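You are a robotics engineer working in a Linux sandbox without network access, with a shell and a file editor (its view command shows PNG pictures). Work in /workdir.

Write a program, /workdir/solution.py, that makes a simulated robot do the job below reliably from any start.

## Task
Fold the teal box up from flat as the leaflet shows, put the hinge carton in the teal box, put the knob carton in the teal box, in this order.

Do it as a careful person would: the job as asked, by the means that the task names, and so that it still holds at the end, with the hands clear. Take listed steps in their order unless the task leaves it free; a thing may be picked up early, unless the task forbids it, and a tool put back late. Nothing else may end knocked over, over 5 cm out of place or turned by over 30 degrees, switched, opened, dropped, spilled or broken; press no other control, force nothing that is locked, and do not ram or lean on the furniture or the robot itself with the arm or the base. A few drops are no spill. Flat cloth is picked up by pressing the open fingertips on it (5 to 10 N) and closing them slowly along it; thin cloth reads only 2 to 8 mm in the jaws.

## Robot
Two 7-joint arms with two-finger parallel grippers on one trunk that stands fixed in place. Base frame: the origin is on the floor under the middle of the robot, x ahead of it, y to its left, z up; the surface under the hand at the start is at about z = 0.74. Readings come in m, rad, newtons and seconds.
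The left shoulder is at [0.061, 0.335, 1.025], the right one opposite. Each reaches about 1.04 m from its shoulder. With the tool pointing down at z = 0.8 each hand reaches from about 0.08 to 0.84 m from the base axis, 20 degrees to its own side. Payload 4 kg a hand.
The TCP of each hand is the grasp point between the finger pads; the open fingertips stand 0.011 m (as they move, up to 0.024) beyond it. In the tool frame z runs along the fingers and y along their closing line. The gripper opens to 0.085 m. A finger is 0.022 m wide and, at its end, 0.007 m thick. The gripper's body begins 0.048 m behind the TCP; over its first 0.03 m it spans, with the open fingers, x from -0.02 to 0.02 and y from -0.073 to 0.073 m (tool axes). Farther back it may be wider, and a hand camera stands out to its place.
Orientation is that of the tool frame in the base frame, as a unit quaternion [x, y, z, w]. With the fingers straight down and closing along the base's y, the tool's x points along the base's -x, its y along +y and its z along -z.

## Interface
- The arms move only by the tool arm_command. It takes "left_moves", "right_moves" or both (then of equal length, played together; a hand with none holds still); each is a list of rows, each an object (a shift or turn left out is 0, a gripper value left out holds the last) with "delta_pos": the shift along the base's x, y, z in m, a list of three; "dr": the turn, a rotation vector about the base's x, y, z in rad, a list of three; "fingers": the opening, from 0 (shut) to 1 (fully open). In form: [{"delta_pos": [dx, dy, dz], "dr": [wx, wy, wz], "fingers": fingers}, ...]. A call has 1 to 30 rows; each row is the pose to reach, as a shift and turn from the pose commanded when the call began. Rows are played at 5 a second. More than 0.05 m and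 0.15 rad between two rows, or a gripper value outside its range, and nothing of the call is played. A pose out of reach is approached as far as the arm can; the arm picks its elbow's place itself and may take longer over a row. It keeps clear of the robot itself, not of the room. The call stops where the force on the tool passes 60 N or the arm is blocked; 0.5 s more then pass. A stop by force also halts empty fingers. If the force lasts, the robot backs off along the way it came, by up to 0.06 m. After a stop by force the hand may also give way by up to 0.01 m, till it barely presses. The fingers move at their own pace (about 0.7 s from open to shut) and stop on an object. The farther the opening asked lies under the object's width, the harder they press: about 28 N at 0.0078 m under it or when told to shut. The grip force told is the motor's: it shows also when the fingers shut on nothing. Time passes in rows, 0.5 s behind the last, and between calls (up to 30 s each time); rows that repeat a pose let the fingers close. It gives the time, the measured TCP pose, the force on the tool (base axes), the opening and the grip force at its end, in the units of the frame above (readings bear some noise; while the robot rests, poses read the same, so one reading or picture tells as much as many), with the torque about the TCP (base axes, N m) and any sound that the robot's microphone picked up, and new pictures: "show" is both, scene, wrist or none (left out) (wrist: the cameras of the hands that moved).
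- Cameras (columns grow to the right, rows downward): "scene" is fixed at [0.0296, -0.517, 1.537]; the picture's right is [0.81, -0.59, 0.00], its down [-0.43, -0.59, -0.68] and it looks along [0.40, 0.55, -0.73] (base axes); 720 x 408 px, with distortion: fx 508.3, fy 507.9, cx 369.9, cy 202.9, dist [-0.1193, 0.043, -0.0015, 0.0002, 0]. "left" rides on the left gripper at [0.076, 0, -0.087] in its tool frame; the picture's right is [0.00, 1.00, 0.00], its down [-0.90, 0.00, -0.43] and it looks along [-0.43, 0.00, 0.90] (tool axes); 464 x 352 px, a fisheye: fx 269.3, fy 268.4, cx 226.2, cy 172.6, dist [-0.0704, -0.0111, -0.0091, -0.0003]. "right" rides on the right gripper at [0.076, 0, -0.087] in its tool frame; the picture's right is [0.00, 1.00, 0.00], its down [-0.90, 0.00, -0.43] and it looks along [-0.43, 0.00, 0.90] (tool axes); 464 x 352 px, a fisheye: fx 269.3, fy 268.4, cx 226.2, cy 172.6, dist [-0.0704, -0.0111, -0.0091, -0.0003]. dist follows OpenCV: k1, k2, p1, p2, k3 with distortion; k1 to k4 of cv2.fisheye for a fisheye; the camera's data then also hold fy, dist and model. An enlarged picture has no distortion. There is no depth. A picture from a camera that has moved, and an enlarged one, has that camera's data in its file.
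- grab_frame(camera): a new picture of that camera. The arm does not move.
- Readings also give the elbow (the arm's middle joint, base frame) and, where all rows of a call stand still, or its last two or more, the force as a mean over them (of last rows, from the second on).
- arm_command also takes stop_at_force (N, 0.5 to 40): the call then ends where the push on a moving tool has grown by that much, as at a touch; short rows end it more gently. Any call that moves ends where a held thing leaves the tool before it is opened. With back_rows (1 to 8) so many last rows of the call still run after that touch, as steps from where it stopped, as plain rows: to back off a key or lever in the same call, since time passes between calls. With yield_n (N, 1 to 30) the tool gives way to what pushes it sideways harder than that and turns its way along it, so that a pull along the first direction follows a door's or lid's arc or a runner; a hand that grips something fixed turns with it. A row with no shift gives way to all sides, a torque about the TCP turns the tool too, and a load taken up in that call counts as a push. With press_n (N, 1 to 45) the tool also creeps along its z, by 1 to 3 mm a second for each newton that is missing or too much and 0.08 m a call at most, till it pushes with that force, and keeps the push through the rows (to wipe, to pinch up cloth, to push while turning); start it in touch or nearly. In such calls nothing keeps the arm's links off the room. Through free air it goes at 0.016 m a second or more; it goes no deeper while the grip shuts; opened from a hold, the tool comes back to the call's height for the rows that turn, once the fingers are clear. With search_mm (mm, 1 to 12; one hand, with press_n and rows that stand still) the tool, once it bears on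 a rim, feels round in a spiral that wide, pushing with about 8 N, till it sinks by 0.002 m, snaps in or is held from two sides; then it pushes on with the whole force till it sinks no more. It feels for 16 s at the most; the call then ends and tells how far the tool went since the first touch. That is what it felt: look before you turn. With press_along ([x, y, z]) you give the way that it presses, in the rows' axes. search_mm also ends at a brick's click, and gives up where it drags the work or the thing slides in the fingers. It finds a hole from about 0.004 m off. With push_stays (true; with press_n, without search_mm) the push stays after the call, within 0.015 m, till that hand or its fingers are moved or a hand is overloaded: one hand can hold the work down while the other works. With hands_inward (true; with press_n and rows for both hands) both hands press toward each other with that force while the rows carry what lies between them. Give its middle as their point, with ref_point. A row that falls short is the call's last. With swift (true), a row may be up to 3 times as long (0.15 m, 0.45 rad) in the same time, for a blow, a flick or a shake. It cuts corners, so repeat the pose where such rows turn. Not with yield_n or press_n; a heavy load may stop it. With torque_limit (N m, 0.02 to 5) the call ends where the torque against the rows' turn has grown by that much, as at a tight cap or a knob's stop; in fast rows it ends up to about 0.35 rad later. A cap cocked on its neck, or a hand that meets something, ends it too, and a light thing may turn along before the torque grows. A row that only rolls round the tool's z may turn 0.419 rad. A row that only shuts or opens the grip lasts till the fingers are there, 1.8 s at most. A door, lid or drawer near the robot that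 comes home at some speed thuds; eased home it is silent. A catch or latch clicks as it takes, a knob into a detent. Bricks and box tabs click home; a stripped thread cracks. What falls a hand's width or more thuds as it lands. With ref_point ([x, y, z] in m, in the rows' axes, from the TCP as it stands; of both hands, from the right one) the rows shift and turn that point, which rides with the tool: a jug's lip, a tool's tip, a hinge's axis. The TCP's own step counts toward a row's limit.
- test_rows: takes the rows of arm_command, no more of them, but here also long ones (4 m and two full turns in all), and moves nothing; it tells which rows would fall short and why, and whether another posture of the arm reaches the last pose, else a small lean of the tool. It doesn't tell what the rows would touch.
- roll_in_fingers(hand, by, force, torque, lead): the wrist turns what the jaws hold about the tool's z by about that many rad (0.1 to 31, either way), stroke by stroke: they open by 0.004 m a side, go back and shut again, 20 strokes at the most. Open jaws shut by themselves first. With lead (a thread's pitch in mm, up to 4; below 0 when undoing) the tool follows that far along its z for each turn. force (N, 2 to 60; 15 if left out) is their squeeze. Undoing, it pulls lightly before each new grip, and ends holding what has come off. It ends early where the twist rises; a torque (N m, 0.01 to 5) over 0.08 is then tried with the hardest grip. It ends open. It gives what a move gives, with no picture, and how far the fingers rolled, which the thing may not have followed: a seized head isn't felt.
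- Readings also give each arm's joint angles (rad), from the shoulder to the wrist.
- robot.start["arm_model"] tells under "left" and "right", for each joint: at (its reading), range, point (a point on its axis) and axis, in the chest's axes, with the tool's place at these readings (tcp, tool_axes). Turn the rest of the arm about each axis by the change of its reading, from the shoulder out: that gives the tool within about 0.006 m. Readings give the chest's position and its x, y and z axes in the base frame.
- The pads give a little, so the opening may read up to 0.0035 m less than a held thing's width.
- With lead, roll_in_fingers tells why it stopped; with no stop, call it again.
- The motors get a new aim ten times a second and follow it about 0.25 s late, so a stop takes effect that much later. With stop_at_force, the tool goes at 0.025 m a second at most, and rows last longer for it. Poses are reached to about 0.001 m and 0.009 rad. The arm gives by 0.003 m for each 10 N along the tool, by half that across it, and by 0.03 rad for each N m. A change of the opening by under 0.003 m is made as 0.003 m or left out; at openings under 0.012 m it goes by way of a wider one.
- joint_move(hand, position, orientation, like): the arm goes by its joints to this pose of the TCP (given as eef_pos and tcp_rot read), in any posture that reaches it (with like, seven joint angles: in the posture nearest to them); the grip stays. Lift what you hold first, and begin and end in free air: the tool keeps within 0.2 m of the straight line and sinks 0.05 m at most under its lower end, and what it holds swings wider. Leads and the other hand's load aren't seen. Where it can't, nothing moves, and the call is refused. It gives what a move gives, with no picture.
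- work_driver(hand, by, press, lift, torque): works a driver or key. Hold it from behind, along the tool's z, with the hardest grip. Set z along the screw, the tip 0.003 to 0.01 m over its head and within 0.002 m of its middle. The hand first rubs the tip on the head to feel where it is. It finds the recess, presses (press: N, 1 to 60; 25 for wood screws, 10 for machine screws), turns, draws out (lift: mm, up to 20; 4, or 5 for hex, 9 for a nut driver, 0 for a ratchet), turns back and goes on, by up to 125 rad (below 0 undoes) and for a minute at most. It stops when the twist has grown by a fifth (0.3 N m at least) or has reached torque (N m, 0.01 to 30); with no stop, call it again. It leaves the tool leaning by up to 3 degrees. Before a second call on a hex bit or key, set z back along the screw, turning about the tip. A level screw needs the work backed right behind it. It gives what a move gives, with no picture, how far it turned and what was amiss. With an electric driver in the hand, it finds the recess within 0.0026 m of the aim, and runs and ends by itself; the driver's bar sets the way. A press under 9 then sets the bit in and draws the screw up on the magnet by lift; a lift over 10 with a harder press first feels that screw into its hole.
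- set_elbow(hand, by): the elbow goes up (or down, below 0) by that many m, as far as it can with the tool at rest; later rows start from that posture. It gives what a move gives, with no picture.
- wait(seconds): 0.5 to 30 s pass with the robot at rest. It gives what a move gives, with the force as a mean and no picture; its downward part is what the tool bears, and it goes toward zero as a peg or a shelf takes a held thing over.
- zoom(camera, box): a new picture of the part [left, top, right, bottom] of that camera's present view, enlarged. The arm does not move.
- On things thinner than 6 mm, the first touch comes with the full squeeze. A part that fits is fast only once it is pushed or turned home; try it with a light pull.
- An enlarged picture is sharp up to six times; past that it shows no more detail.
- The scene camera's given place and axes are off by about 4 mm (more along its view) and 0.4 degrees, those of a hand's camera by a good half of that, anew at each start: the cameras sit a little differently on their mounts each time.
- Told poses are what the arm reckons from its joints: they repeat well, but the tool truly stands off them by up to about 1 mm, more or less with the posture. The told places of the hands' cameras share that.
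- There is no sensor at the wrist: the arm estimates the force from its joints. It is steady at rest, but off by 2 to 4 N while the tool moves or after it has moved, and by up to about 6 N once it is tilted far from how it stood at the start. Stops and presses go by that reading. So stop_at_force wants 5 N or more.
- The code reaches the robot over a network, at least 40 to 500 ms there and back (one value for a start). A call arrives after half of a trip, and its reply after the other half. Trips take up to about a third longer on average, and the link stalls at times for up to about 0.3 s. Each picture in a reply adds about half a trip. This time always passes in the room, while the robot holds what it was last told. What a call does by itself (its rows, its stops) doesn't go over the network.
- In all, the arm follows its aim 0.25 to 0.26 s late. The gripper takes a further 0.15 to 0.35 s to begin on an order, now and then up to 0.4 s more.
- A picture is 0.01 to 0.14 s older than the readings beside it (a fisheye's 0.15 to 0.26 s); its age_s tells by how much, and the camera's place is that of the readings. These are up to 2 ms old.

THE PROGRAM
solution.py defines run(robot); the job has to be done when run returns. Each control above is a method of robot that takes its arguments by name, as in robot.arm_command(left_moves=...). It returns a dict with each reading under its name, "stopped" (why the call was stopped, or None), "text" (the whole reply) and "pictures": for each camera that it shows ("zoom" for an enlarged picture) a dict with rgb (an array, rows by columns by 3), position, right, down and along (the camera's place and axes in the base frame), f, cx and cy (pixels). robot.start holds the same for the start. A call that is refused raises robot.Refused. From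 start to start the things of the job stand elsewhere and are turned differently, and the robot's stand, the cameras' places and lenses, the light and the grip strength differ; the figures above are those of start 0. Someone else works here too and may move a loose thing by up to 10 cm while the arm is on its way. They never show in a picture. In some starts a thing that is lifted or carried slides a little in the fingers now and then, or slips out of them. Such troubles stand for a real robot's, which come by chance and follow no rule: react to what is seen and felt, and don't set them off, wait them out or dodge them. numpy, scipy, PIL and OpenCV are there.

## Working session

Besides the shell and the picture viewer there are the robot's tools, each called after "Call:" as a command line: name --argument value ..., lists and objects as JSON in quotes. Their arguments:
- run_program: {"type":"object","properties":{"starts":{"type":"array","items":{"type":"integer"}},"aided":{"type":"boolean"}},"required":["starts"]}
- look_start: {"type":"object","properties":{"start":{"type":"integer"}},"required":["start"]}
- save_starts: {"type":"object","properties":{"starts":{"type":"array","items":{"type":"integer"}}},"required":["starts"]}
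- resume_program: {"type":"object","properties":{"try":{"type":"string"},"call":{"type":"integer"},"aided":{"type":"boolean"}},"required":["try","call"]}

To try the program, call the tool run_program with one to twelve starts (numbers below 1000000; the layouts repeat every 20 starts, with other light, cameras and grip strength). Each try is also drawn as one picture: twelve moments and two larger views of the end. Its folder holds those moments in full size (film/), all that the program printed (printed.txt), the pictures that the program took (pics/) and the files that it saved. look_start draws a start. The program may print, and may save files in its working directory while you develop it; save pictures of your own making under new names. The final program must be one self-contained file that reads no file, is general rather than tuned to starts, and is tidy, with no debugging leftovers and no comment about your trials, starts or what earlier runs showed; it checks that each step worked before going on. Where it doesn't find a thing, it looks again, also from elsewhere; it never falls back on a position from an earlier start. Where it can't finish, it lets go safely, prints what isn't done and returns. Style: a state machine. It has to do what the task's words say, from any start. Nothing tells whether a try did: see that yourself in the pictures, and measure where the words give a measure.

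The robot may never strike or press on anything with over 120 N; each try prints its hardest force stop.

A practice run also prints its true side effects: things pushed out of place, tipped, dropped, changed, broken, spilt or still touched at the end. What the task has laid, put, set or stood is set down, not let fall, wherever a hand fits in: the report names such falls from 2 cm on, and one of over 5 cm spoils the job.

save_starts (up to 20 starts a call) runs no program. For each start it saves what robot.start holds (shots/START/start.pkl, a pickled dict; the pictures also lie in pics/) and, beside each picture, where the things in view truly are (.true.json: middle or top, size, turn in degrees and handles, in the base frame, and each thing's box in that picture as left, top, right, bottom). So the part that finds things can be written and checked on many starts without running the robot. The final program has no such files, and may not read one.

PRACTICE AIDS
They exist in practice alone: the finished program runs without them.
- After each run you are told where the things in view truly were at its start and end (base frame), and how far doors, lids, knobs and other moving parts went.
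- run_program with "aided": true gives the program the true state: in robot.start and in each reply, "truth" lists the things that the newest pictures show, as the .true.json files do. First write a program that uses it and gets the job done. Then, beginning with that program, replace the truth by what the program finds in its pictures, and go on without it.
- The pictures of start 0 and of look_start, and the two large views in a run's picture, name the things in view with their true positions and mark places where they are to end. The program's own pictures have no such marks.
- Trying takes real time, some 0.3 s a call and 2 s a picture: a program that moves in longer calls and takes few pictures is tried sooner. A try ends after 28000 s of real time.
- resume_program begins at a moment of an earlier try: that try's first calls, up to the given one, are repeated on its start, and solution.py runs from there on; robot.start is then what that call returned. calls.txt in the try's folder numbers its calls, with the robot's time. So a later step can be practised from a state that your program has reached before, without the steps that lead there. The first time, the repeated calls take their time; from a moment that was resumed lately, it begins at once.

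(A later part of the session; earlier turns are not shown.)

```bash
cd /workdir && ls && wc -l src/*.py my/*.py
```

```text
my
pics
runs
shots
solution.py
src
start0
  229 src/core.py
   88 src/dev.py
  288 src/fold.py
   39 src/picture.py
   27 my/c.py
   56 my/dry.py
   19 my/e.py
    2 my/e2.py
    6 my/h.py
   10 my/hand.py
   96 my/lib.py
   13 my/ov.py
   12 my/reach.py
   14 my/rect.py
   13 my/sheet.py
   39 my/steps.py
   15 my/t1.py
   13 my/top.py
   17 my/tr.py
  996 total
```

```bash
cd /workdir && cat src/core.py src/picture.py src/dev.py
```

```text
import itertools
import math
import re
from dataclasses import dataclass, replace

import cv2
import numpy as np
from scipy import ndimage, optimize
from scipy.spatial.transform import Rotation

HANDS = ("left", "right")
SIDE = {"left": 1, "right": -1}
OTHER = {"left": "right", "right": "left"}
FULL_GAP = 0.085
APPROACH = 0.1
UP = np.array([0.0, 0.0, 1.0])
USUAL_POSTURE = np.radians([0, 20, -30, 100, 10, 60])


class Setback(Exception):
    """A step did not go as planned; the state machine backs off and looks again."""


def vec(*values):
    return np.array(values, float)


def unit(v):
    return np.asarray(v, float) / np.linalg.norm(v)


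def sin(degrees):
    return math.sin(math.radians(degrees))


def cos(degrees):
    return math.cos(math.radians(degrees))


def tan(degrees):
    return math.tan(math.radians(degrees))


def tool_axes(along, camera_side):
    """Tool frame with the fingers pointing `along` and the hand camera toward `camera_side`."""
    z = unit(along)
    x = unit(camera_side - z * (camera_side @ z))
    return np.column_stack([x, np.cross(z, x), z])


def finger_reach(gap):
    """How far the fingertips stand beyond the TCP at this opening."""
    link = 0.05715
    return 0.0240 + math.sqrt(link ** 2 - (gap / 2 - 0.0052) ** 2) - 0.9958 * link


@dataclass(frozen=True)
class Pose:
    position: np.ndarray
    axes: np.ndarray
    gap: float

    def shifted(self, shift):
        return replace(self, position=self.position + shift)

    def with_gap(self, gap):
        return replace(self, gap=gap)

    def tip(self, offset=np.zeros(3)):
        return self.position + self.axes[:, 2] * finger_reach(self.gap) + offset


def tip_pose(point, axes, gap, offset=np.zeros(3)):
    """The pose that puts the fingertips' middle, plus `offset`, on `point`."""
    return Pose(point - offset - axes[:, 2] * finger_reach(gap), axes, gap)


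def hand_blocks(gap):
    """Lower and upper corners, in the tool frame, of blocks that enclose the gripper, the wrist and the camera."""
    tip, pad, body = finger_reach(gap), gap / 2, 0.063 + 0.12 * gap
    blocks = [(-0.020, 0.020, -body, body, -0.095, -0.045), (-0.038, 0.038, -0.045, 0.045, -0.140, -0.068),
              (-0.046, 0.046, -0.046, 0.046, -0.330, -0.130), (0.030, 0.108, -0.017, 0.017, -0.122, -0.080),
              (0.040, 0.083, -0.046, 0.046, -0.175, -0.135), (-0.062, -0.030, -0.020, 0.020, -0.130, -0.085)]
    for side in (1, -1):
        blocks += [(-0.011, 0.011, side * pad, side * (pad + 0.016), tip - 0.045, tip),
                   (-0.014, 0.014, side * pad, side * (pad + 0.030), tip - 0.056, tip - 0.038),
                   (-0.014, 0.014, side * pad, side * (0.055 + 0.45 * pad), tip - 0.068, tip - 0.050)]
    blocks = np.reshape(blocks, (-1, 3, 2))
    return blocks.min(axis=2), blocks.max(axis=2)


def clearance(first, second):
    """The least distance between two hands at these poses."""
    grid = np.array(list(itertools.product((0, 0.5, 1), np.linspace(0, 1, 4), np.linspace(0, 1, 4))))
    least = np.inf
    for one, other in ((first, second), (second, first)):
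        low, high = hand_blocks(one.gap)
        points = (low[:, None] + (high - low)[:, None] * grid).reshape(-1, 3) @ one.axes.T + one.position
        points = ((points - other.position) @ other.axes)[:, None]
        low, high = hand_blocks(other.gap)
        outside = np.maximum(low - points, points - high)
        least = min(least, (np.linalg.norm(outside.clip(min=0), axis=2) + outside.max(axis=2).clip(max=0)).min())
    return least


class Arms:
    """Moves the hands through absolute poses and keeps track of what they were last told."""

    ROWS_PER_CALL = 24

    def __init__(self, robot):
        self.robot = robot
        self.readings = dict(robot.start)
        self.aim = {hand: self.pose(hand) for hand in HANDS}
        self.model = robot.start["arm_model"]
        self.clicks = 0

    def pose(self, hand):
        return Pose(np.array(self.readings[hand + "_eef_pos"]),
                    Rotation.from_quat(self.readings[hand + "_tcp_rot"]).as_matrix(),
                    min(FULL_GAP, max(0.0, self.readings[hand + "_opening"])))

    def force(self, hand):
        return np.array(self.readings[hand + "_contact_force"])

    def lag(self, hand):
        """How far the hand is held off its aim by what it pushes against."""
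        return self.pose(hand).position - self.aim[hand].position

    def reach_margin(self, hand, pose):
        """How far the wrist stays from where the elbow would be fully bent or straight."""
        model = self.model[hand]
        shoulder, elbow, wrist = (np.array(model["point"][joint]) for joint in (1, 3, 5))
        upper, fore = np.linalg.norm(elbow - shoulder), np.linalg.norm(wrist - elbow)
        bent = math.sqrt(upper ** 2 + fore ** 2 + 2 * upper * fore * math.cos(model["range"][3][1]))
        shoulder = self.readings["chest position"] + shoulder @ np.array(self.readings["chest axes"])
        span = np.linalg.norm(pose.position - pose.axes[:, 2] * np.linalg.norm(model["tcp"] - wrist) - shoulder)
        return min(span - bent, upper + fore - span)

    def easiest(self, options, plan):
        """The first option that leaves both hands room in all poses of its plan, or else the roomiest."""
        best, most = None, -np.inf
        for option in options:
            poses = plan(option)
            room = min(self.reach_margin(hand, pose.shifted(UP * lift))
                       for hand in poses for pose in poses[hand] for lift in (0, APPROACH)) / 0.025
            if room > most and len(poses) == 2:
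                room = min(room, *(clearance(left, right) / 0.015 for left in poses["left"] for right in poses["right"]))
            if room >= 1:
                return option
            if room > most:
                best, most = option, room
        return best

    def move(self, step=0.04, turn=0.13, touch=None, carrying=False, **paths):
        """Plays a list of poses for each named hand; tells whether a touch of `touch` N ended it."""
        rows = {hand: self._subdivide(hand, path, step, turn) for hand, path in paths.items()}
        count = max(len(path) for path in rows.values())
        for path in rows.values():
            path += [path[-1]] * (count - len(path))
        for first in range(0, count, self.ROWS_PER_CALL):
            part = {hand: path[first:first + self.ROWS_PER_CALL] for hand, path in rows.items()}
            arguments = {hand + "_moves": self._rows(hand, path) for hand, path in part.items()}
            if touch:
                arguments["stop_at_force"] = touch
            reply = self.robot.arm_command(**arguments)
            self.readings.update(reply)
            self.clicks += reply["text"].count("click")
            stop = reply["stopped"] or ("a pose was out of reach" if "out of reach" in reply["text"] else None)
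            for hand, path in part.items():
                self.aim[hand] = self.pose(hand).with_gap(path[-1].gap) if stop else path[-1]
            if not stop:
                continue
            if "left the tool" in stop and not carrying:
                played = first + int(re.search(r"row (\d+)", reply["text"]).group(1)) - 1
                return self.move(step, turn, touch, **{hand: path[played:] for hand, path in rows.items()})
            if touch and reply["stopped"] and "left the tool" not in stop:
                return True
            raise Setback(stop)
        return False

    def swing_to(self, hand, pose):
        """Takes the hand to `pose` by the arm's joints, in its usual posture and through free air."""
        reply = self.robot.joint_move(hand=hand, position=pose.position.tolist(), like=[*USUAL_POSTURE.tolist(), 0.0],
                                      orientation=Rotation.from_matrix(pose.axes).as_quat().tolist())
        self.readings.update(reply)
        self.aim[hand] = pose.with_gap(self.aim[hand].gap)

    def settle_posture(self, hand):
        """Brings an arm whose elbow or wrist has wandered back to its usual posture."""
        joints = np.array(self.readings[hand + "_joint angles"])
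        if np.abs(joints[:6] - USUAL_POSTURE)[::2].max() > math.radians(50) or joints[1] < 0:
            self.swing_to(hand, self.aim[hand])

    def _subdivide(self, hand, path, step, turn):
        rows, last = [], self.aim[hand]
        for pose in path:
            shift = pose.position - last.position
            spin = Rotation.from_matrix(pose.axes @ last.axes.T).as_rotvec()
            count = max(1, math.ceil(np.linalg.norm(shift) / step), math.ceil(np.linalg.norm(spin) / turn))
            for part in np.arange(1, count + 1) / count:
                rows.append(Pose(last.position + shift * part,
                                 Rotation.from_rotvec(spin * part).as_matrix() @ last.axes, pose.gap))
            last = pose
        return rows

    def _rows(self, hand, path):
        aim = self.aim[hand]
        return [{"delta_pos": (pose.position - aim.position).tolist(),
                 "dr": Rotation.from_matrix(pose.axes @ aim.axes.T).as_rotvec().tolist(),
                 "fingers": float(np.clip(pose.gap / FULL_GAP, 0.0, 1.0))} for pose in path]


class Frame:
    """Axes on the box: u along it to the robot's left, v across it toward the robot, w up from the table."""

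    def __init__(self, origin, yaw):
        u = vec(cos(yaw), sin(yaw), 0)
        self.origin = np.array(origin, float)
        self.axes = np.column_stack([u, np.cross(UP, u), UP])

    def point(self, u, v, w):
        return self.origin + self.axes @ vec(u, v, w)

    def way(self, u, v, w):
        return self.axes @ vec(u, v, w)

    def local(self, point):
        return (point - self.origin) @ self.axes


class Picture:
    """A camera picture that knows where points of the room fall in it."""

    def __init__(self, data):
        self.data = data
        self.rgb = data["rgb"]
        self.position = np.array(data["position"], float)
        self.axes = np.column_stack([data["right"], data["down"], data["along"]])

    def project(self, points):
        """Pixel (column, row) of each point; NaN where the camera cannot see it."""
        local = (np.asarray(points, float) - self.position) @ self.axes
        depth = np.maximum(local[..., 2], 1e-6)
        x, y = local[..., 0] / depth, local[..., 1] / depth
        square = x * x + y * y
        dist = self.data.get("dist")
        if dist is None:
            seen = local[..., 2] > 0
        elif self.data["model"] == "fisheye":
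            radius = np.sqrt(square) + 1e-12
            angle = np.arctan(radius)
            scale = angle * np.polyval([*dist[::-1], 1.0], angle * angle) / radius
            x, y, seen = x * scale, y * scale, angle < 1.25
        else:
            k1, k2, p1, p2, k3 = dist
            scale = np.polyval([k3, k2, k1, 1.0], square)
            x, y = (x * scale + 2 * p1 * x * y + p2 * (square + 2 * x * x),
                    y * scale + 2 * p2 * x * y + p1 * (square + 2 * y * y))
            seen = square < 1.2
        pixels = np.stack([self.data["cx"] + self.data["f"] * x,
                           self.data["cy"] + self.data.get("fy", self.data["f"]) * y], axis=-1)
        return np.where(seen[..., None], pixels, np.nan)

    def sample(self, image, points, outside=np.nan):
        """The values of `image`, which is as large as the picture, at these points of the room."""
        pixels = np.nan_to_num(self.project(points), nan=-9.0)
        return ndimage.map_coordinates(image, [pixels[..., 1], pixels[..., 0]], order=1, cval=outside)

# ---------------- dev only
import pickle,os
np.set_printoptions(precision=1,suppress=True,linewidth=160)
_log=open('log.txt','w')
def print(*a): _log.write(' '.join(str(x) for x in a)+'\n'); _log.flush()
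def hand_boxes(o):
    tip=finger_reach(o); h=o/2; B=[]
    for s in (1,-1):
        B+=[(-.011,.011,s*h,s*(h+.0075),tip-.038,tip),(-.011,.011,s*h,s*(h+.016),tip-.045,tip-.008),
            (-.014,.014,s*h,s*(h+.030),tip-.056,tip-.038),(-.014,.014,s*h,s*(.055+h*.45),tip-.068,tip-.05)]
    B+=[(-.02,.02,-.063-h*.24,.063+h*.24,-.095,-.045),(-.038,.038,-.045,.045,-.14,-.068),(-.046,.046,-.046,.046,-.33,-.13),
        (.03,.108,-.017,.017,-.122,-.08),(.04,.083,-.046,.046,-.175,-.135),(-.062,-.03,-.02,.02,-.13,-.085)]
    B=np.array(B).reshape(-1,3,2); return B.min(2),B.max(2)
_G=np.array([(a,b,c) for a in (0,.5,1) for b in (0,.25,.5,.75,1) for c in (0,.25,.5,.75,1)])
def hand_pts(P):
    lo,hi=hand_boxes(P.gap); return (lo[:,None]+(hi-lo)[:,None]*_G[None]).reshape(-1,3)@P.axes.T+P.position
def hand_dist(P,pts):
    lo,hi=hand_boxes(P.gap); q=(pts-P.position)@P.axes
    d=np.maximum(lo[None]-q[:,None],q[:,None]-hi[None]); return (np.linalg.norm(np.maximum(d,0),axis=2)+np.minimum(d.max(2),0)).min()
def clear(A,B): return min(hand_dist(A,hand_pts(B)),hand_dist(B,hand_pts(A)))
class Spy:
    def __init__(s,robot):
        s.r=robot; s.start=robot.start; s.Refused=robot.Refused; s.n=0; s.truth={}; s.take(robot.start); s.B=None; s.arms=None; s.verbose=True; s.fine=False; s.J=open('joints.txt','w'); s.cam=robot.start.get('pictures',{}).get('scene')
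    def take(s,r):
        t=r.get('truth')
        if t:
            for x in t: s.truth[x['name']]=x
    def __getattr__(s,name):
        def f(**kw):
            r=getattr(s.r,name)(**kw); s.n+=1; s.take(r)
            if name=='joint_move' and s.verbose: print('#%d JM'%s.n,kw['hand'],np.degrees(s.arms.readings[kw['hand']+'_joint angles']).round(),'->',np.degrees(r[kw['hand']+'_joint angles']).round(),r['stopped'] or '')
            return r
        return f
    def arm_command(s,**kw):
        a=s.arms; n=len(kw.get('left_moves') or kw.get('right_moves')); c=9; P={}
        for i in sorted(set(list(range(0,n,2))+[n-1])):
            for h in HANDS:
                m=kw.get(h+'_moves'); A=a.aim[h]
                P[h]=A if m is None else Pose(A.position+m[i]['delta_pos'],Rotation.from_rotvec(m[i]['dr']).as_matrix()@A.axes,m[i]['fingers']*.085)
            c=min(c,clear(*[P[h].shifted(a.lag(h)) for h in HANDS]))
        if c<0.002: print('CLEARANCE',c); raise RuntimeError('clearance')
        r=s.r.arm_command(**kw); s.n+=1; s.take(r)
        ex=[l[:110] for l in r['text'].split('\n') if not l.startswith(('left_','right_','chest','t:','left joints','right joints')) and l.strip()]
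        if s.verbose or ex or c<.012:
            Rm=s.B.axes if s.B else np.eye(3); o=s.B.origin if s.B else 0; out=[]
            for h in HANDS:
                p=Pose(np.array(r[h+'_eef_pos']),Rotation.from_quat(r[h+'_tcp_rot']).as_matrix(),max(0,r[h+'_opening'])); F=np.array(r[h+'_contact_force'])@Rm; e=(p.position-P[h].position)@Rm*1000
                if h+'_moves' in kw or np.linalg.norm(F)>6:
                    out.append('%s:%d,%d,%.1f e%d,%d,%d F%d,%d,%d'%(h[0],*np.round((p.tip()-o)@Rm*1000,1),*np.round(e),*np.round(F))+(' o%.1f'%(p.gap*1000) if p.gap>.002 else ''))
            s.J.write('#%d '%s.n+' | '.join(' '.join('%d'%x for x in np.degrees(r[h+'_joint angles']))+' E%d,%d,%d'%tuple(np.array(r[h+'_elbow'])*100) for h in HANDS)+'\n'); s.J.flush()
            print('#%d'%s.n,*out,'c%d'%(c*1000) if c<.04 else '',*ex)
        return r
    def now(s):
        flip=sin(s.truth['teal box']['yaw'])<0
        m={'back':'NF'[flip],'front':'FN'[flip],'right':'LR'[flip],'left':'RL'[flip]}
        return {''.join(m.get(w,w[0]) for w in n.split()[2:]):t['now'] for n,t in s.truth.items() if 'now' in t}
    def angles(s,tag=''):
        if 'teal box' not in s.truth: return
        b=s.truth['teal box']; T=s.box(); d=''
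        if s.B: d='d%d,%d,%.1f'%(*(s.B.local(T.origin)*1000).round()[:2],math.degrees(math.asin(T.axes[:,0]@s.B.axes[:,1])))
        print('  >',tag,d,'tilt%s'%b.get('tilt') if b.get('tilt') else '',*[k+('=%.1f' if s.fine else '=%.0f')%a for k,a in sorted(s.now().items()) if abs(a)>0.5])
    def ang(s,tag=''):
        s.grab_frame(camera='scene'); s.angles(tag)
    def box(s):
        t=s.truth['teal box']; return Frame([t['centre'][0],t['centre'][1],.74],t['yaw']%180)
    def snap(s,name,at=None,size=0.22,cam='scene'):
        if cam!='scene': r=s.grab_frame(camera=cam); p=r['pictures'][cam]
        else:
            if s.cam is None: s.cam=s.grab_frame(camera='scene')['pictures']['scene']
            c=s.cam; at=s.B.point(0,0,.06) if at is None else at
            d=np.asarray(at)-c['position']; z=d@c['along']; u=c['cx']+c['f']*(d@c['right'])/z; v=c['cy']+c['f']*(d@c['down'])/z; w=c['f']*size/z
            hh,ww=c['rgb'].shape[:2]
            r=s.zoom(camera=cam,box=[int(max(0,u-w)),int(max(0,v-w*hh/ww)),int(min(ww,u+w)),int(min(hh,v+w*hh/ww))]); p=r['pictures']['zoom']
        cv2.imwrite(f's{s.n:03d}_{name}.png',p['rgb'][:,:,::-1]); s.angles(name)
def setup(robot):
    global spy
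    if 'arm_model' not in robot.start: robot.start['arm_model']=pickle.load(open('/workdir/shots/0/start.pkl','rb'))['arm_model']
    spy=Spy(robot); arms=Arms(spy); spy.arms=arms
    if 'teal box' not in spy.truth: spy.grab_frame(camera='scene')
    if 'teal box' in spy.truth: spy.B=spy.box()
    return arms

def tlook(arms,tag):
    D={}
    for c in ('scene','left','right'): D[c]=spy.grab_frame(camera=c)['pictures'][c]
    pickle.dump(dict(pics=D,truth=dict(spy.truth),now=spy.now(),tag=tag,poses={h:vars(arms.pose(h)) for h in HANDS}),open('look%03d_%s.pkl'%(spy.n,tag),'wb'))
    spy.angles('LOOK '+tag+' #%d'%spy.n); spy.B=spy.box(); return spy.B
```

```bash
cd /workdir && cat src/fold.py; cat my/c.py my/e.py my/mk.sh
```

```text
CARD = 0.003
HALF_WIDTH = 0.0665       # middle of the base to a long wall's crease
WALL = 0.0635             # crease to free edge of a long wall
HALF_LENGTH = 0.108
EAR_CREASE = 0.105
HINGE_HEIGHT = 0.0015
MID_CREASE = 0.175
INNER_WALL = 0.065
PARK_HEIGHT = 0.22
GIVE = 0.00045            # how far an arm yields to a newton


def hand_axes(box, hand, lean=0.0, tilt=0.0, swing=-90.0):
    """Fingers down, the wrist leaning to the hand's own side and tilting toward the robot.

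    The camera points at the other hand for swing 0, toward the robot for 90 and away from it for -90.
    """
    own = SIDE[hand]
    return tool_axes(box.way(-own * tan(lean), -tan(tilt), -1), box.way(-own * cos(swing), sin(swing), 0))


def park_pose(box, hand, swing=-90.0):
    return tip_pose(box.point(SIDE[hand] * 0.17, 0.0, PARK_HEIGHT), hand_axes(box, hand, swing=swing), 0.0)


def turned(arms, box, hand, axes):
    """The path that swings the upright hand round to the heading of `axes`, by the way that keeps its wrist off its stop."""
    aim = arms.aim[hand]
    halfway = [hand_axes(box, hand, swing=0)] if aim.axes[:, 0] @ axes[:, 0] < -0.3 else []
    return [replace(aim, axes=step) for step in halfway + [tool_axes(-UP, axes[:, 0])]]


def park(arms, box, hands=HANDS):
    """Lifts the hands clear of the box and takes each to its own side."""
    eased = {hand: arms.aim[hand].shifted(arms.lag(hand)) for hand in hands}
    arms.move(**{hand: [pose, pose, pose.shifted(UP * max(0.0, APPROACH - box.local(pose.tip())[2]))] for hand, pose in eased.items()})
    arms.move(**{hand: [Pose(park_pose(box, hand).position, tool_axes(-UP, arms.aim[hand].axes[:, 0]), 0.0)] for hand in hands})
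    arms.move(**{hand: turned(arms, box, hand, park_pose(box, hand).axes) for hand in hands})
    for hand in hands:
        arms.settle_posture(hand)


def approach(arms, box, hand, pose, height=APPROACH):
    """Turns the parked hand, then brings it down on `pose` from above."""
    arms.move(**{hand: turned(arms, box, hand, pose.axes) + [pose.shifted(UP * height), pose]})


def hold_pose(box, hand, u, v, lean, tilt=0.0, swing=-90.0):
    """Shut fingers standing on the base."""
    axes = hand_axes(box, hand, lean, tilt, swing)
    heel = -0.005 * axes[:, 1] * np.clip(axes[2, 1] * 10, -1, 1) - 0.008 * axes[:, 0] * np.clip(axes[2, 0] * 10, -1, 1)
    return tip_pose(box.point(u, v, CARD), axes, 0.0, heel)


def hold_down(arms, box, hand, contact, force):
    """Pins the box to the table with a straight push of `force` N."""
    approach(arms, box, hand, contact.shifted(UP * 0.01), APPROACH - 0.01)
    wanted = arms.force(hand) + UP * force
    arms.move(step=0.005, **{hand: [contact.shifted(-UP * force * GIVE)] * 2})
    for _ in range(3):
        excess = arms.force(hand) - wanted
        if np.linalg.norm(excess) < 4:
            break
        arms.move(**{hand: [arms.aim[hand].shifted(np.clip(excess * GIVE, -0.005, 0.005))]})


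def pad_pose(point, outward, axes, gap):
    """The pose that puts the sharp tip edge of the outer finger's pad on `point`."""
    heel = -0.011 * axes[:, 0] * np.clip(axes[2, 0] * 10, -1, 1)
    return tip_pose(point, axes, gap, axes[:, 1] * np.sign(axes[:, 1] @ outward) * gap / 2 + heel)


def bite(arms, hand, hinge, outward, length, axes, push, top):
    """Presses a pad against a flat panel's free edge and swings the panel up about `hinge`."""
    def on_arc(angle, depth, height=0.0):
        return pad_pose(hinge + outward * (length * cos(angle) - depth) + UP * (length * sin(angle) + height), outward, axes, 0.06)

    arms.move(**{hand: [on_arc(0, 0.01, 0.012)]})
    arms.move(step=0.005, **{hand: [on_arc(0, 0.01, 0.001)] * 2})
    floor = arms.lag(hand)[2] + 0.001 - CARD
    arms.move(step=0.01, **{hand: [on_arc(0, 0.01, 0.008), on_arc(0, -0.007, 0.008)]})
    free = arms.force(hand)
    depth = 0.001 * push
    arms.move(step=0.005, **{hand: [on_arc(0, -0.007, floor + 0.0007)] * 3 + [on_arc(0, 0.003, floor + 0.0007),
                                    on_arc(0, depth, floor - 0.0005), on_arc(2, depth, floor)]})
    for _ in range(4):
        missing = push - (arms.force(hand) - free) @ outward
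        if missing < 1.5:
            break
        if missing > 0.8 * push:
            raise Setback("the finger missed the card's edge")
        extra = min(0.001 * missing, 0.005)
        depth += extra
        brace = arms.aim[OTHER[hand]].shifted((outward - UP * 0.3) * extra)
        arms.move(step=0.005, **{hand: [on_arc(2, depth, floor)], OTHER[hand]: [brace]})
    print('depth=%.1f missing %.1f floor %.1f' % (depth * 1000, missing, floor*1000))
    arms.move(**{hand: [on_arc(a, depth, floor) for a in np.arange(top, 2, -4)[::-1]]})
    arms.move(step=0.01, **{hand: [on_arc(top, -0.015)]})


def holder_poses(box, hand, side, farther=0.0):
    """Ways to stand on the base between raised walls, toward `side` of its middle, best first."""
    return [hold_pose(box, hand, SIDE[hand] * (u + farther), side * (0.02 + farther / 4), lean, side * tilt)
            for u, lean in ((0.03, 12), (0.04, 3), (0.05, -6)) for tilt in (8, 0, 15, -10, -20)]


def start_long_wall(arms, box, side):
    outward = box.way(0, side, 0)
    hinge = box.point(0, side * HALF_WIDTH, 0)

    def plan(option):
        (lean, holder_lean, holder_tilt), hand = option
        holder = OTHER[hand]
        return {hand: [pad_pose(hinge + outward * (WALL + 0.008), outward, hand_axes(box, hand, lean, side * 6, 0), 0.06)],
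                holder: [hold_pose(box, holder, SIDE[holder] * 0.02, -side * 0.03, holder_lean, -side * holder_tilt)]}

    stances = ((0, 22, 25), (6, 22, 25), (0, 15, 20), (6, 15, 20), (12, 15, 20), (12, 8, 15))
    option = arms.easiest(itertools.product(stances, HANDS), plan)
    print(option)
    hand, holder = option[1], OTHER[option[1]]
    (start,), (contact,) = plan(option).values()
    above = start.shifted(UP * 0.1)
    arms.move(**{hand: turned(arms, box, hand, start.axes) + [above.shifted(box.way(SIDE[hand] * 0.08, 0, 0.05)), above]})
    hold_down(arms, box, holder, contact, 38)
    arms.move(**{holder: [arms.aim[holder].shifted(outward * 0.005)]})
    bite(arms, hand, hinge, outward, WALL, start.axes, 18.0, 38)
    park(arms, box)


def push_long_wall(arms, box, side, top):
    def on_arc(hand, angle, radius=0.053):
        axes = hand_axes(box, hand, 10, swing=-side * 90)
        corner = box.point(SIDE[hand] * 0.04, side * (HALF_WIDTH + radius * cos(angle)), HINGE_HEIGHT + radius * sin(angle))
        return tip_pose(corner, axes, 0.0, axes[:, 0] * 0.011)

    def plan(option):
        lean, hand = option
        return {hand: [on_arc(hand, 5, 0.07)], OTHER[hand]: [hold_pose(box, OTHER[hand], -SIDE[hand] * 0.048, -side * 0.02, lean)]}

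    hands = HANDS if side > 0 else ["right" if box.axes[0, 0] > 0 else "left"]
    option = arms.easiest(itertools.product((18, 12), hands), plan)
    print(option)
    hand, holder = option[1], OTHER[option[1]]
    (start,), (contact,) = plan(option).values()
    arms.move(**{hand: turned(arms, box, hand, start.axes)})
    hold_down(arms, box, holder, contact, 30)
    approach(arms, box, hand, start)
    arms.move(**{hand: [on_arc(hand, a) for a in np.arange(top, 5, -6)[::-1]]})
    arms.robot.wait(seconds=8)
    arms.move(**{hand: [on_arc(hand, a) for a in np.arange(60, top, 10)[::-1]]})
    park(arms, box)


def fold_ear(arms, box, hand, side, wall_angle, propped):
    """Sweeps an ear inward with shut fingers.

    Till its other ear props it, a wall tips in under a high push and the ear digs into the floor,
    so the fingers then begin slanted and low.
    """
    own, holder = SIDE[hand], OTHER[hand]
    rise = box.way(0, side * cos(wall_angle), sin(wall_angle))
    inward = box.way(0, -side * sin(wall_angle), cos(wall_angle))
    along = box.way(own, 0, 0)
    hinge = box.point(own * EAR_CREASE, side * HALF_WIDTH, HINGE_HEIGHT)
    swing = -90 if side > 0 else 65 if propped else 90

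    def on_arc(angle, stance, slant):
        low = 0.0 if propped else np.interp(angle, (25, 70), (1, 0))
        axes = hand_axes(box, hand, *(vec(*stance) * (1 - low) + vec(*slant) * vec(1, side) * low), swing)
        face = inward * cos(angle) - along * sin(angle)
        spot = hinge + rise * (0.028 - 0.012 * low) + (along * cos(angle) + inward * sin(angle)) * (0.042 + 0.006 * low)
        return tip_pose(spot - face * 0.013, axes, 0.0)

    def plan(option):
        stance, contact = option
        outside = on_arc(0, *stance).shifted(box.way(0, side * (0.022 + 0.04 * max(0.0, cos(wall_angle))), 0))
        return {hand: [outside, on_arc(100, *stance), on_arc(158, *stance)], holder: [contact]}

    stances = itertools.product(((0, 0), (0, 8), (0, -8), (-6, 0), (-6, -8), (0, -15), (-6, -15)), ((20, 4), (15, 12), (8, 20)))
    stance, contact = arms.easiest(itertools.product(stances, holder_poses(box, holder, -side, 0.025 * (side < 0))), plan)
    outside = plan((stance, contact))[hand][0]
    arms.move(**{hand: turned(arms, box, hand, outside.axes)})
    hold_down(arms, box, holder, contact, 35)
    approach(arms, box, hand, outside)
    arms.move(**{hand: [on_arc(a, *stance) for a in np.arange(158, -10, -10)[::-1]]})
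    arms.move(**{hand: [on_arc(a, *stance) for a in np.arange(70, 158, 15)[::-1]] + [on_arc(70, *stance).shifted(along * 0.015)]})
    park(arms, box)


@dataclass(frozen=True)
class End:
    """The poses of a hand that works on its own end of the box, toward `side` of the middle."""
    box: Frame
    hand: str
    side: int
    tilt: float
    holder: Pose

    @staticmethod
    def choose(arms, box, hand):
        def plan(end):
            return {hand: [end.finger(0.258, 0.01, 0.0, v=0.0), end.finger(0.11, 0.1, 0.075, 15), end.finger(0.064, 0.066, 0.048, 15),
                           end.finger(0.066, 0.055, 0.045, 10)], OTHER[hand]: [end.holder]}

        side = max((1, -1), key=lambda side: arms.reach_margin(hand, End(box, hand, side, 0, None).pinch(0.1, 0.014, 0.01)))
        tilts = (0, 10, 18, 25, 32) if side > 0 else (10, 18, 0)
        return arms.easiest((End(box, hand, side, tilt, contact) for tilt in tilts for contact in holder_poses(box, OTHER[hand], -side)), plan)

    @property
    def outward(self):
        return self.box.way(SIDE[self.hand], 0, 0)

    def axes(self, lean, tilt):
        return hand_axes(self.box, self.hand, lean, -self.side * tilt)

    def finger(self, u, w, gap, lean=0.0, v=0.025):
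        """The pose that puts the lowest point of the inner finger's pad at (u, w)."""
        point = self.box.point(SIDE[self.hand] * u, self.side * v, w)
        return pad_pose(point, -self.outward, self.axes(lean, self.tilt), gap)

    def pinch(self, u, w, gap):
        """The same, tilted so far that the palm can come down on the wall's top."""
        return replace(self, tilt=40).finger(u, w, gap, v=0.017)


def start_end(arms, box, hand):
    end = End.choose(arms, box, hand)
    axes = end.axes(6, end.tilt)
    hold_down(arms, box, OTHER[hand], end.holder, 38)
    arms.move(**{hand: [pad_pose(box.point(SIDE[hand] * 0.248, 0, 0.1), end.outward, axes, 0.06)]})
    bite(arms, hand, box.point(SIDE[hand] * MID_CREASE, 0, 0), end.outward, INNER_WALL, axes, 13, 64)
    park(arms, box)


def square_walls(arms, box, hand):
    """Presses on the top edges of the two ears at this hand's end, which stands the long walls upright."""
    def on_ears(w, lean):
        return tip_pose(box.point(SIDE[hand] * 0.107, 0, w), hand_axes(box, hand, lean, swing=0), 0.07)

    lean = arms.easiest((8, 0, -8), lambda lean: {hand: [on_ears(0.06, lean)]})
    approach(arms, box, hand, on_ears(0.08, lean), 0.04)
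    arms.move(step=0.005, **{hand: [on_ears(0.05, lean)] * 2})


def press_home(arms, end):
    """With the doubled wall lightly pinched, the palm presses its top till the tabs click into their slots."""
    hand = end.hand
    arms.clicks = 0
    for gap in (0.006, 0.009, 0.003, 0.007, 0.009):
        arms.move(**{hand: [end.pinch(0.1045 - gap / 2, 0.019, gap)] * 6})
        arms.move(step=0.003, **{hand: [end.pinch(0.1045 - gap / 2, -0.009, gap)] * 5})
        spy.ang('press gap %g F %.0f' % (gap, arms.force(hand)[2]))
        arms.move(step=0.01, **{hand: [arms.aim[hand].shifted(arms.lag(hand))] * 2})
        if arms.clicks:
            return True
    return False


def roll_end(arms, box, hand, walls_loose):
    end, helper = End.choose(arms, box, hand), OTHER[hand]
    print('side', end.side, 'tilt', end.tilt)
    hold_down(arms, box, helper, end.holder, 30)
    arms.move(**{hand: [end.finger(0.258, w, 0.0, v=0.0) for w in (0.1, 0.01, 0.01)]})
    arms.move(step=0.005, **{hand: [end.finger(u, w, 0.0, v=0.0) for u, w in ((0.241, 0.01), (0.229, 0.024), (0.216, 0.032))]})
    arms.move(**{hand: [end.finger(0.115 + 0.102 * cos(a), 0.102 * sin(a), 0.0, v=0.025 * (a - 20) / 70) for a in range(20, 95, 5)]})
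    over = [end.finger(0.11, 0.102, gap, gap * 200) for gap in (0.015, 0.03, 0.045, 0.06, 0.075)]
    over += [end.finger(*place) for place in ((0.088, 0.097, 0.075, 15), (0.07, 0.08, 0.075, 15), (0.066, 0.072, 0.06, 15),
                                              (0.064, 0.066, 0.048, 15), (0.066, 0.055, 0.045, 10))]
    arms.move(step=0.01, **{hand: over})
    spy.ang('half')
    park(arms, box, (helper,))
    if walls_loose:
        square_walls(arms, box, helper)
    down = [end.pinch(*place) for place in ((0.066, 0.053, 0.045), (0.072, 0.041, 0.038), (0.08, 0.033, 0.03), (0.088, 0.029, 0.02),
                                            (0.095, 0.027, 0.011), (0.1, 0.025, 0.007))]
    arms.move(step=0.003, turn=0.08, **{hand: down})
    arms.move(**{hand: [end.pinch(0.1045, 0.023, 0.0)] * 15})
    if walls_loose:
        park(arms, box, (helper,))
    if press_home(arms, end):
        arms.move(**{hand: [arms.aim[hand].with_gap(0.04)] * 4})
        arms.move(step=0.02, **{hand: [arms.aim[hand].shifted(UP * 0.03)]})
        arms.move(**{hand: [end.finger(0.085, 0.1, 0.04)]})
    else:
        arms.move(step=0.01, **{hand: down[::-1] + over[:3:-1] + [over[4].shifted(UP * 0.05)]})
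    park(arms, box)
SIZES={'hinge carton':(.095,.052,.028),'knob carton':(.08,.045,.028)}
def tcarton(arms,name,hand,tag):
    p=spy.grab_frame(camera=hand)['pictures'][hand]
    pickle.dump(dict(pics={hand:p},truth=dict(spy.truth),now=spy.now(),tag=tag,poses={h:vars(arms.pose(h)) for h in HANDS}),open('look%03d_%s.pkl'%(spy.n,tag),'wb'))
    t=spy.truth[name]; print(tag,name,t['centre'],t['yaw'],t.get('tilt'),t['size'])
    return np.array(t['centre']),t['yaw']+90
def put(arms,box,name,hand):
    L,W,H=SIZES[name]; own=SIDE[hand]
    def grasp(c,yaw,gap,h):
        d=vec(cos(yaw),sin(yaw),0); d*=np.sign(d@vec(.5,-own*.87,0))
        return tip_pose(vec(c[0],c[1],.74+h),tool_axes(-UP,d),gap)
    t=spy.truth[name]; c,yaw=np.array(t['centre']),t['yaw']+90
    P=grasp(c,yaw,.085,.15); arms.move(**{hand:turned(arms,box,hand,P.axes)+[P]})
    for h in (.05,.05):
        c,yaw=tcarton(arms,name,hand,'hover'); arms.move(**{hand:[grasp(c,yaw,.08,h)]})
    print('touch',arms.move(touch=8,**{hand:[grasp(c,yaw,.08,.02)]}))
    G=grasp(c,yaw,W-.004,.013)
    arms.move(**{hand:[G]*5}); print('grip',arms.readings[hand+'_opening'],arms.readings[hand+'_finger_force'])
    S=tip_pose(box.point(own*.037,0,.016),hand_axes(box,hand),W-.004)
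    arms.move(carrying=True,**{hand:[G.shifted(UP*.09)]})
    tcarton(arms,name,hand,'held')
    arms.move(carrying=True,**{hand:turned(arms,box,hand,S.axes)+[S.shifted(UP*.087)]})
    tcarton(arms,name,hand,'held')
    arms.move(carrying=True,step=.02,**{hand:[S.shifted(UP*.07)]})
    print('touch',arms.move(touch=6,carrying=True,**{hand:[S.shifted(-UP*.006)]}),box.local(arms.pose(hand).tip())*1000,arms.force(hand))
    A=arms.aim[hand].with_gap(W+.008); arms.move(**{hand:[A]*4}); arms.move(step=.02,**{hand:[A.shifted(UP*.09)]})
    park(arms,box); tlook(arms,'in'); print(name,box.local(np.array(spy.truth[name]['centre']))*1000)
def run(robot):
    arms=setup(robot); box=spy.B; spy.verbose=False
    try: go(arms,box)
    except Exception as e:
        import traceback; print('EXC',repr(e),[ (f.name,f.lineno) for f in traceback.extract_tb(e.__traceback__)][1:])
def go(arms,box):
    for h in HANDS: arms.swing_to(h,replace(arms.aim[h],axes=tool_axes(-UP,vec(1,0,0))))
    park(arms,box); box=tlook(arms,'flat')
    for side in (-1,1):
        start_long_wall(arms,box,side); box=tlook(arms,'bit')
        push_long_wall(arms,box,side,148); box=tlook(arms,'wall')
    farther='left' if box.axes[0,0]>0 else 'right'
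    for hand,side,propped in ((OTHER[farther],-1,False),(farther,-1,True),(farther,1,False),(OTHER[farther],1,True)):
        fold_ear(arms,box,hand,side,spy.now().get('Nw' if side>0 else 'Fw',80),propped); box=tlook(arms,'ear')
    for hand in HANDS:
        start_end(arms,box,hand); box=tlook(arms,'endbit')
        roll_end(arms,box,hand,hand=='left'); box=tlook(arms,'end')
    if 'dry' in os.getcwd(): return
    put(arms,box,'hinge carton','left'); put(arms,box,'knob carton','right')
#!/bin/bash
cd /workdir; cat src/core.py src/dev.py $@ > solution.py
```

```bash
cd /workdir && ls runs | tail -20; ls runs/045_start6 | head -80; cat my/tr.py my/top.py my/lg.sh my/sheet.py my/h.py my/e2.py; nproc; free -g
```

```text
037_start9
038_start0
038_start6
038_start7
038_start9
039_start0
040_start0
041_start0
041_start6
041_start7
041_start9
042_start6
043_start6
044_start0
045_start0
045_start17
045_start6
045_start9
046_start0
047_start17
calls.txt
film
film.png
joints.txt
log.txt
look008_flat.pkl
look026_bit.pkl
look043_wall.pkl
look062_bit.pkl
look078_wall.pkl
look094_ear.pkl
look109_ear.pkl
look124_ear.pkl
look138_ear.pkl
look155_endbit.pkl
look192_end.pkl
look208_endbit.pkl
look235_end.pkl
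look237_hover.pkl
look239_hover.pkl
look244_held.pkl
look246_held.pkl
look256_in.pkl
look259_hover.pkl
look261_hover.pkl
look266_held.pkl
look269_held.pkl
look279_in.pkl
pics
printed.txt
solution.py
import json,glob,numpy as np
def truth(s):
    T={}
    for f in glob.glob(f'/workdir/shots/{s}/pics/*.true.json'):
        for t in json.load(open(f))['things']: T[t['name']]=t
    return T
if __name__=='__main__':
  for s in range(20):
    T=truth(s)
    print('==',s)
    for n,t in T.items():
        if 'moves' not in t: print('  ',n,t.get('centre',t.get('top')),t['size'],t['yaw'])
    b=T['teal box'];c=np.array(b['centre']);a=np.radians(b['yaw'])
    R=np.array([[np.cos(a),np.sin(a),0],[-np.sin(a),np.cos(a),0],[0,0,1]])
    if s<3:
      for n,t in sorted(T.items()):
        if 'moves' in t: print('      ',n,(R@(t['centre']-c)).round(4),(R@(t['pivot']-c)).round(4),[(R@(h-c)).round(4) for h in t.get('handles',[])])
import sys,pickle,glob,numpy as np,cv2
exec(open('/workdir/src/core.py').read()+open('/workdir/src/picture.py').read())
sys.path.insert(0,'/workdir/my')
from tr import truth
def top(p,res=.004):
    P=Picture(p); x=np.arange(.9,.05,-res); y=np.arange(.6,-.6,-res); G=np.stack(np.broadcast_arrays(x[:,None],y[None],.741),-1)
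    return np.stack([P.sample(P.rgb[...,c].astype(float),G,0) for c in range(3)],-1).astype(np.uint8)
if __name__=='__main__':
    ims=[]
    for s in range(20):
        d=pickle.load(open(f'/workdir/shots/{s}/start.pkl','rb')); im=top(d['pictures']['scene'])[...,::-1].copy()
        cv2.putText(im,str(s),(4,16),0,.6,(0,0,255),2); ims.append(im)
    cv2.imwrite('/workdir/my/a.png',np.vstack([np.hstack(ims[i:i+5]) for i in range(0,20,5)]))
#!/bin/bash
# lg.sh [n last runs] [grep pattern]
for d in $(ls -d /workdir/runs/* | tail -${1:-1}); do echo "== $d"; grep -E "${2:-.}" $d/log.txt | cut -c1-220; done
import sys,glob,cv2,numpy as np,os
d=sorted(glob.glob('/workdir/runs/*'))[-1] if len(sys.argv)<2 or sys.argv[1]=='-' else glob.glob(f'/workdir/runs/{sys.argv[1]}*')[0]
cols=int(sys.argv[2]) if len(sys.argv)>2 else 2
pat=sys.argv[3] if len(sys.argv)>3 else 's[0-9]*.png'
fs=sorted(glob.glob(d+'/'+pat))
if len(sys.argv)>4: fs=eval('fs['+sys.argv[4]+']')
W=1440//max(cols,2); ims=[]
for f in fs:
    im=cv2.imread(f); h=int(W*0.58); s=min(W/im.shape[1],h/im.shape[0]); im=cv2.resize(im,None,fx=s,fy=s,interpolation=cv2.INTER_AREA)
    o=np.zeros((h,W,3),np.uint8); o[:im.shape[0],:im.shape[1]]=im[:h,:W]
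    cv2.putText(o,os.path.basename(f)[:-4],(4,16),0,0.5,(0,0,255),2); ims.append(o)
while len(ims)%cols: ims.append(np.zeros_like(ims[0]))
cv2.imwrite('/workdir/my/a.png',np.vstack([np.hstack(ims[i:i+cols]) for i in range(0,len(ims),cols)]))
def run(robot):
    arms=setup(robot); box=spy.B; spy.verbose=True; spy.fine=True
    for h in HANDS: arms.aim[h]=arms.aim[h].with_gap(0)
    try: go(arms,box)
    except Exception as e:
        import traceback; print('EXC',repr(e)[:100],[ (f.name,f.lineno) for f in traceback.extract_tb(e.__traceback__)][1:])
def go(arms,box):
    start_long_wall(arms,box,1); spy.ang('x')
2
               total        used        free      shared  buff/cache   available
Mem:               3           0           3           0           0           3
Swap:              0           0           0
```

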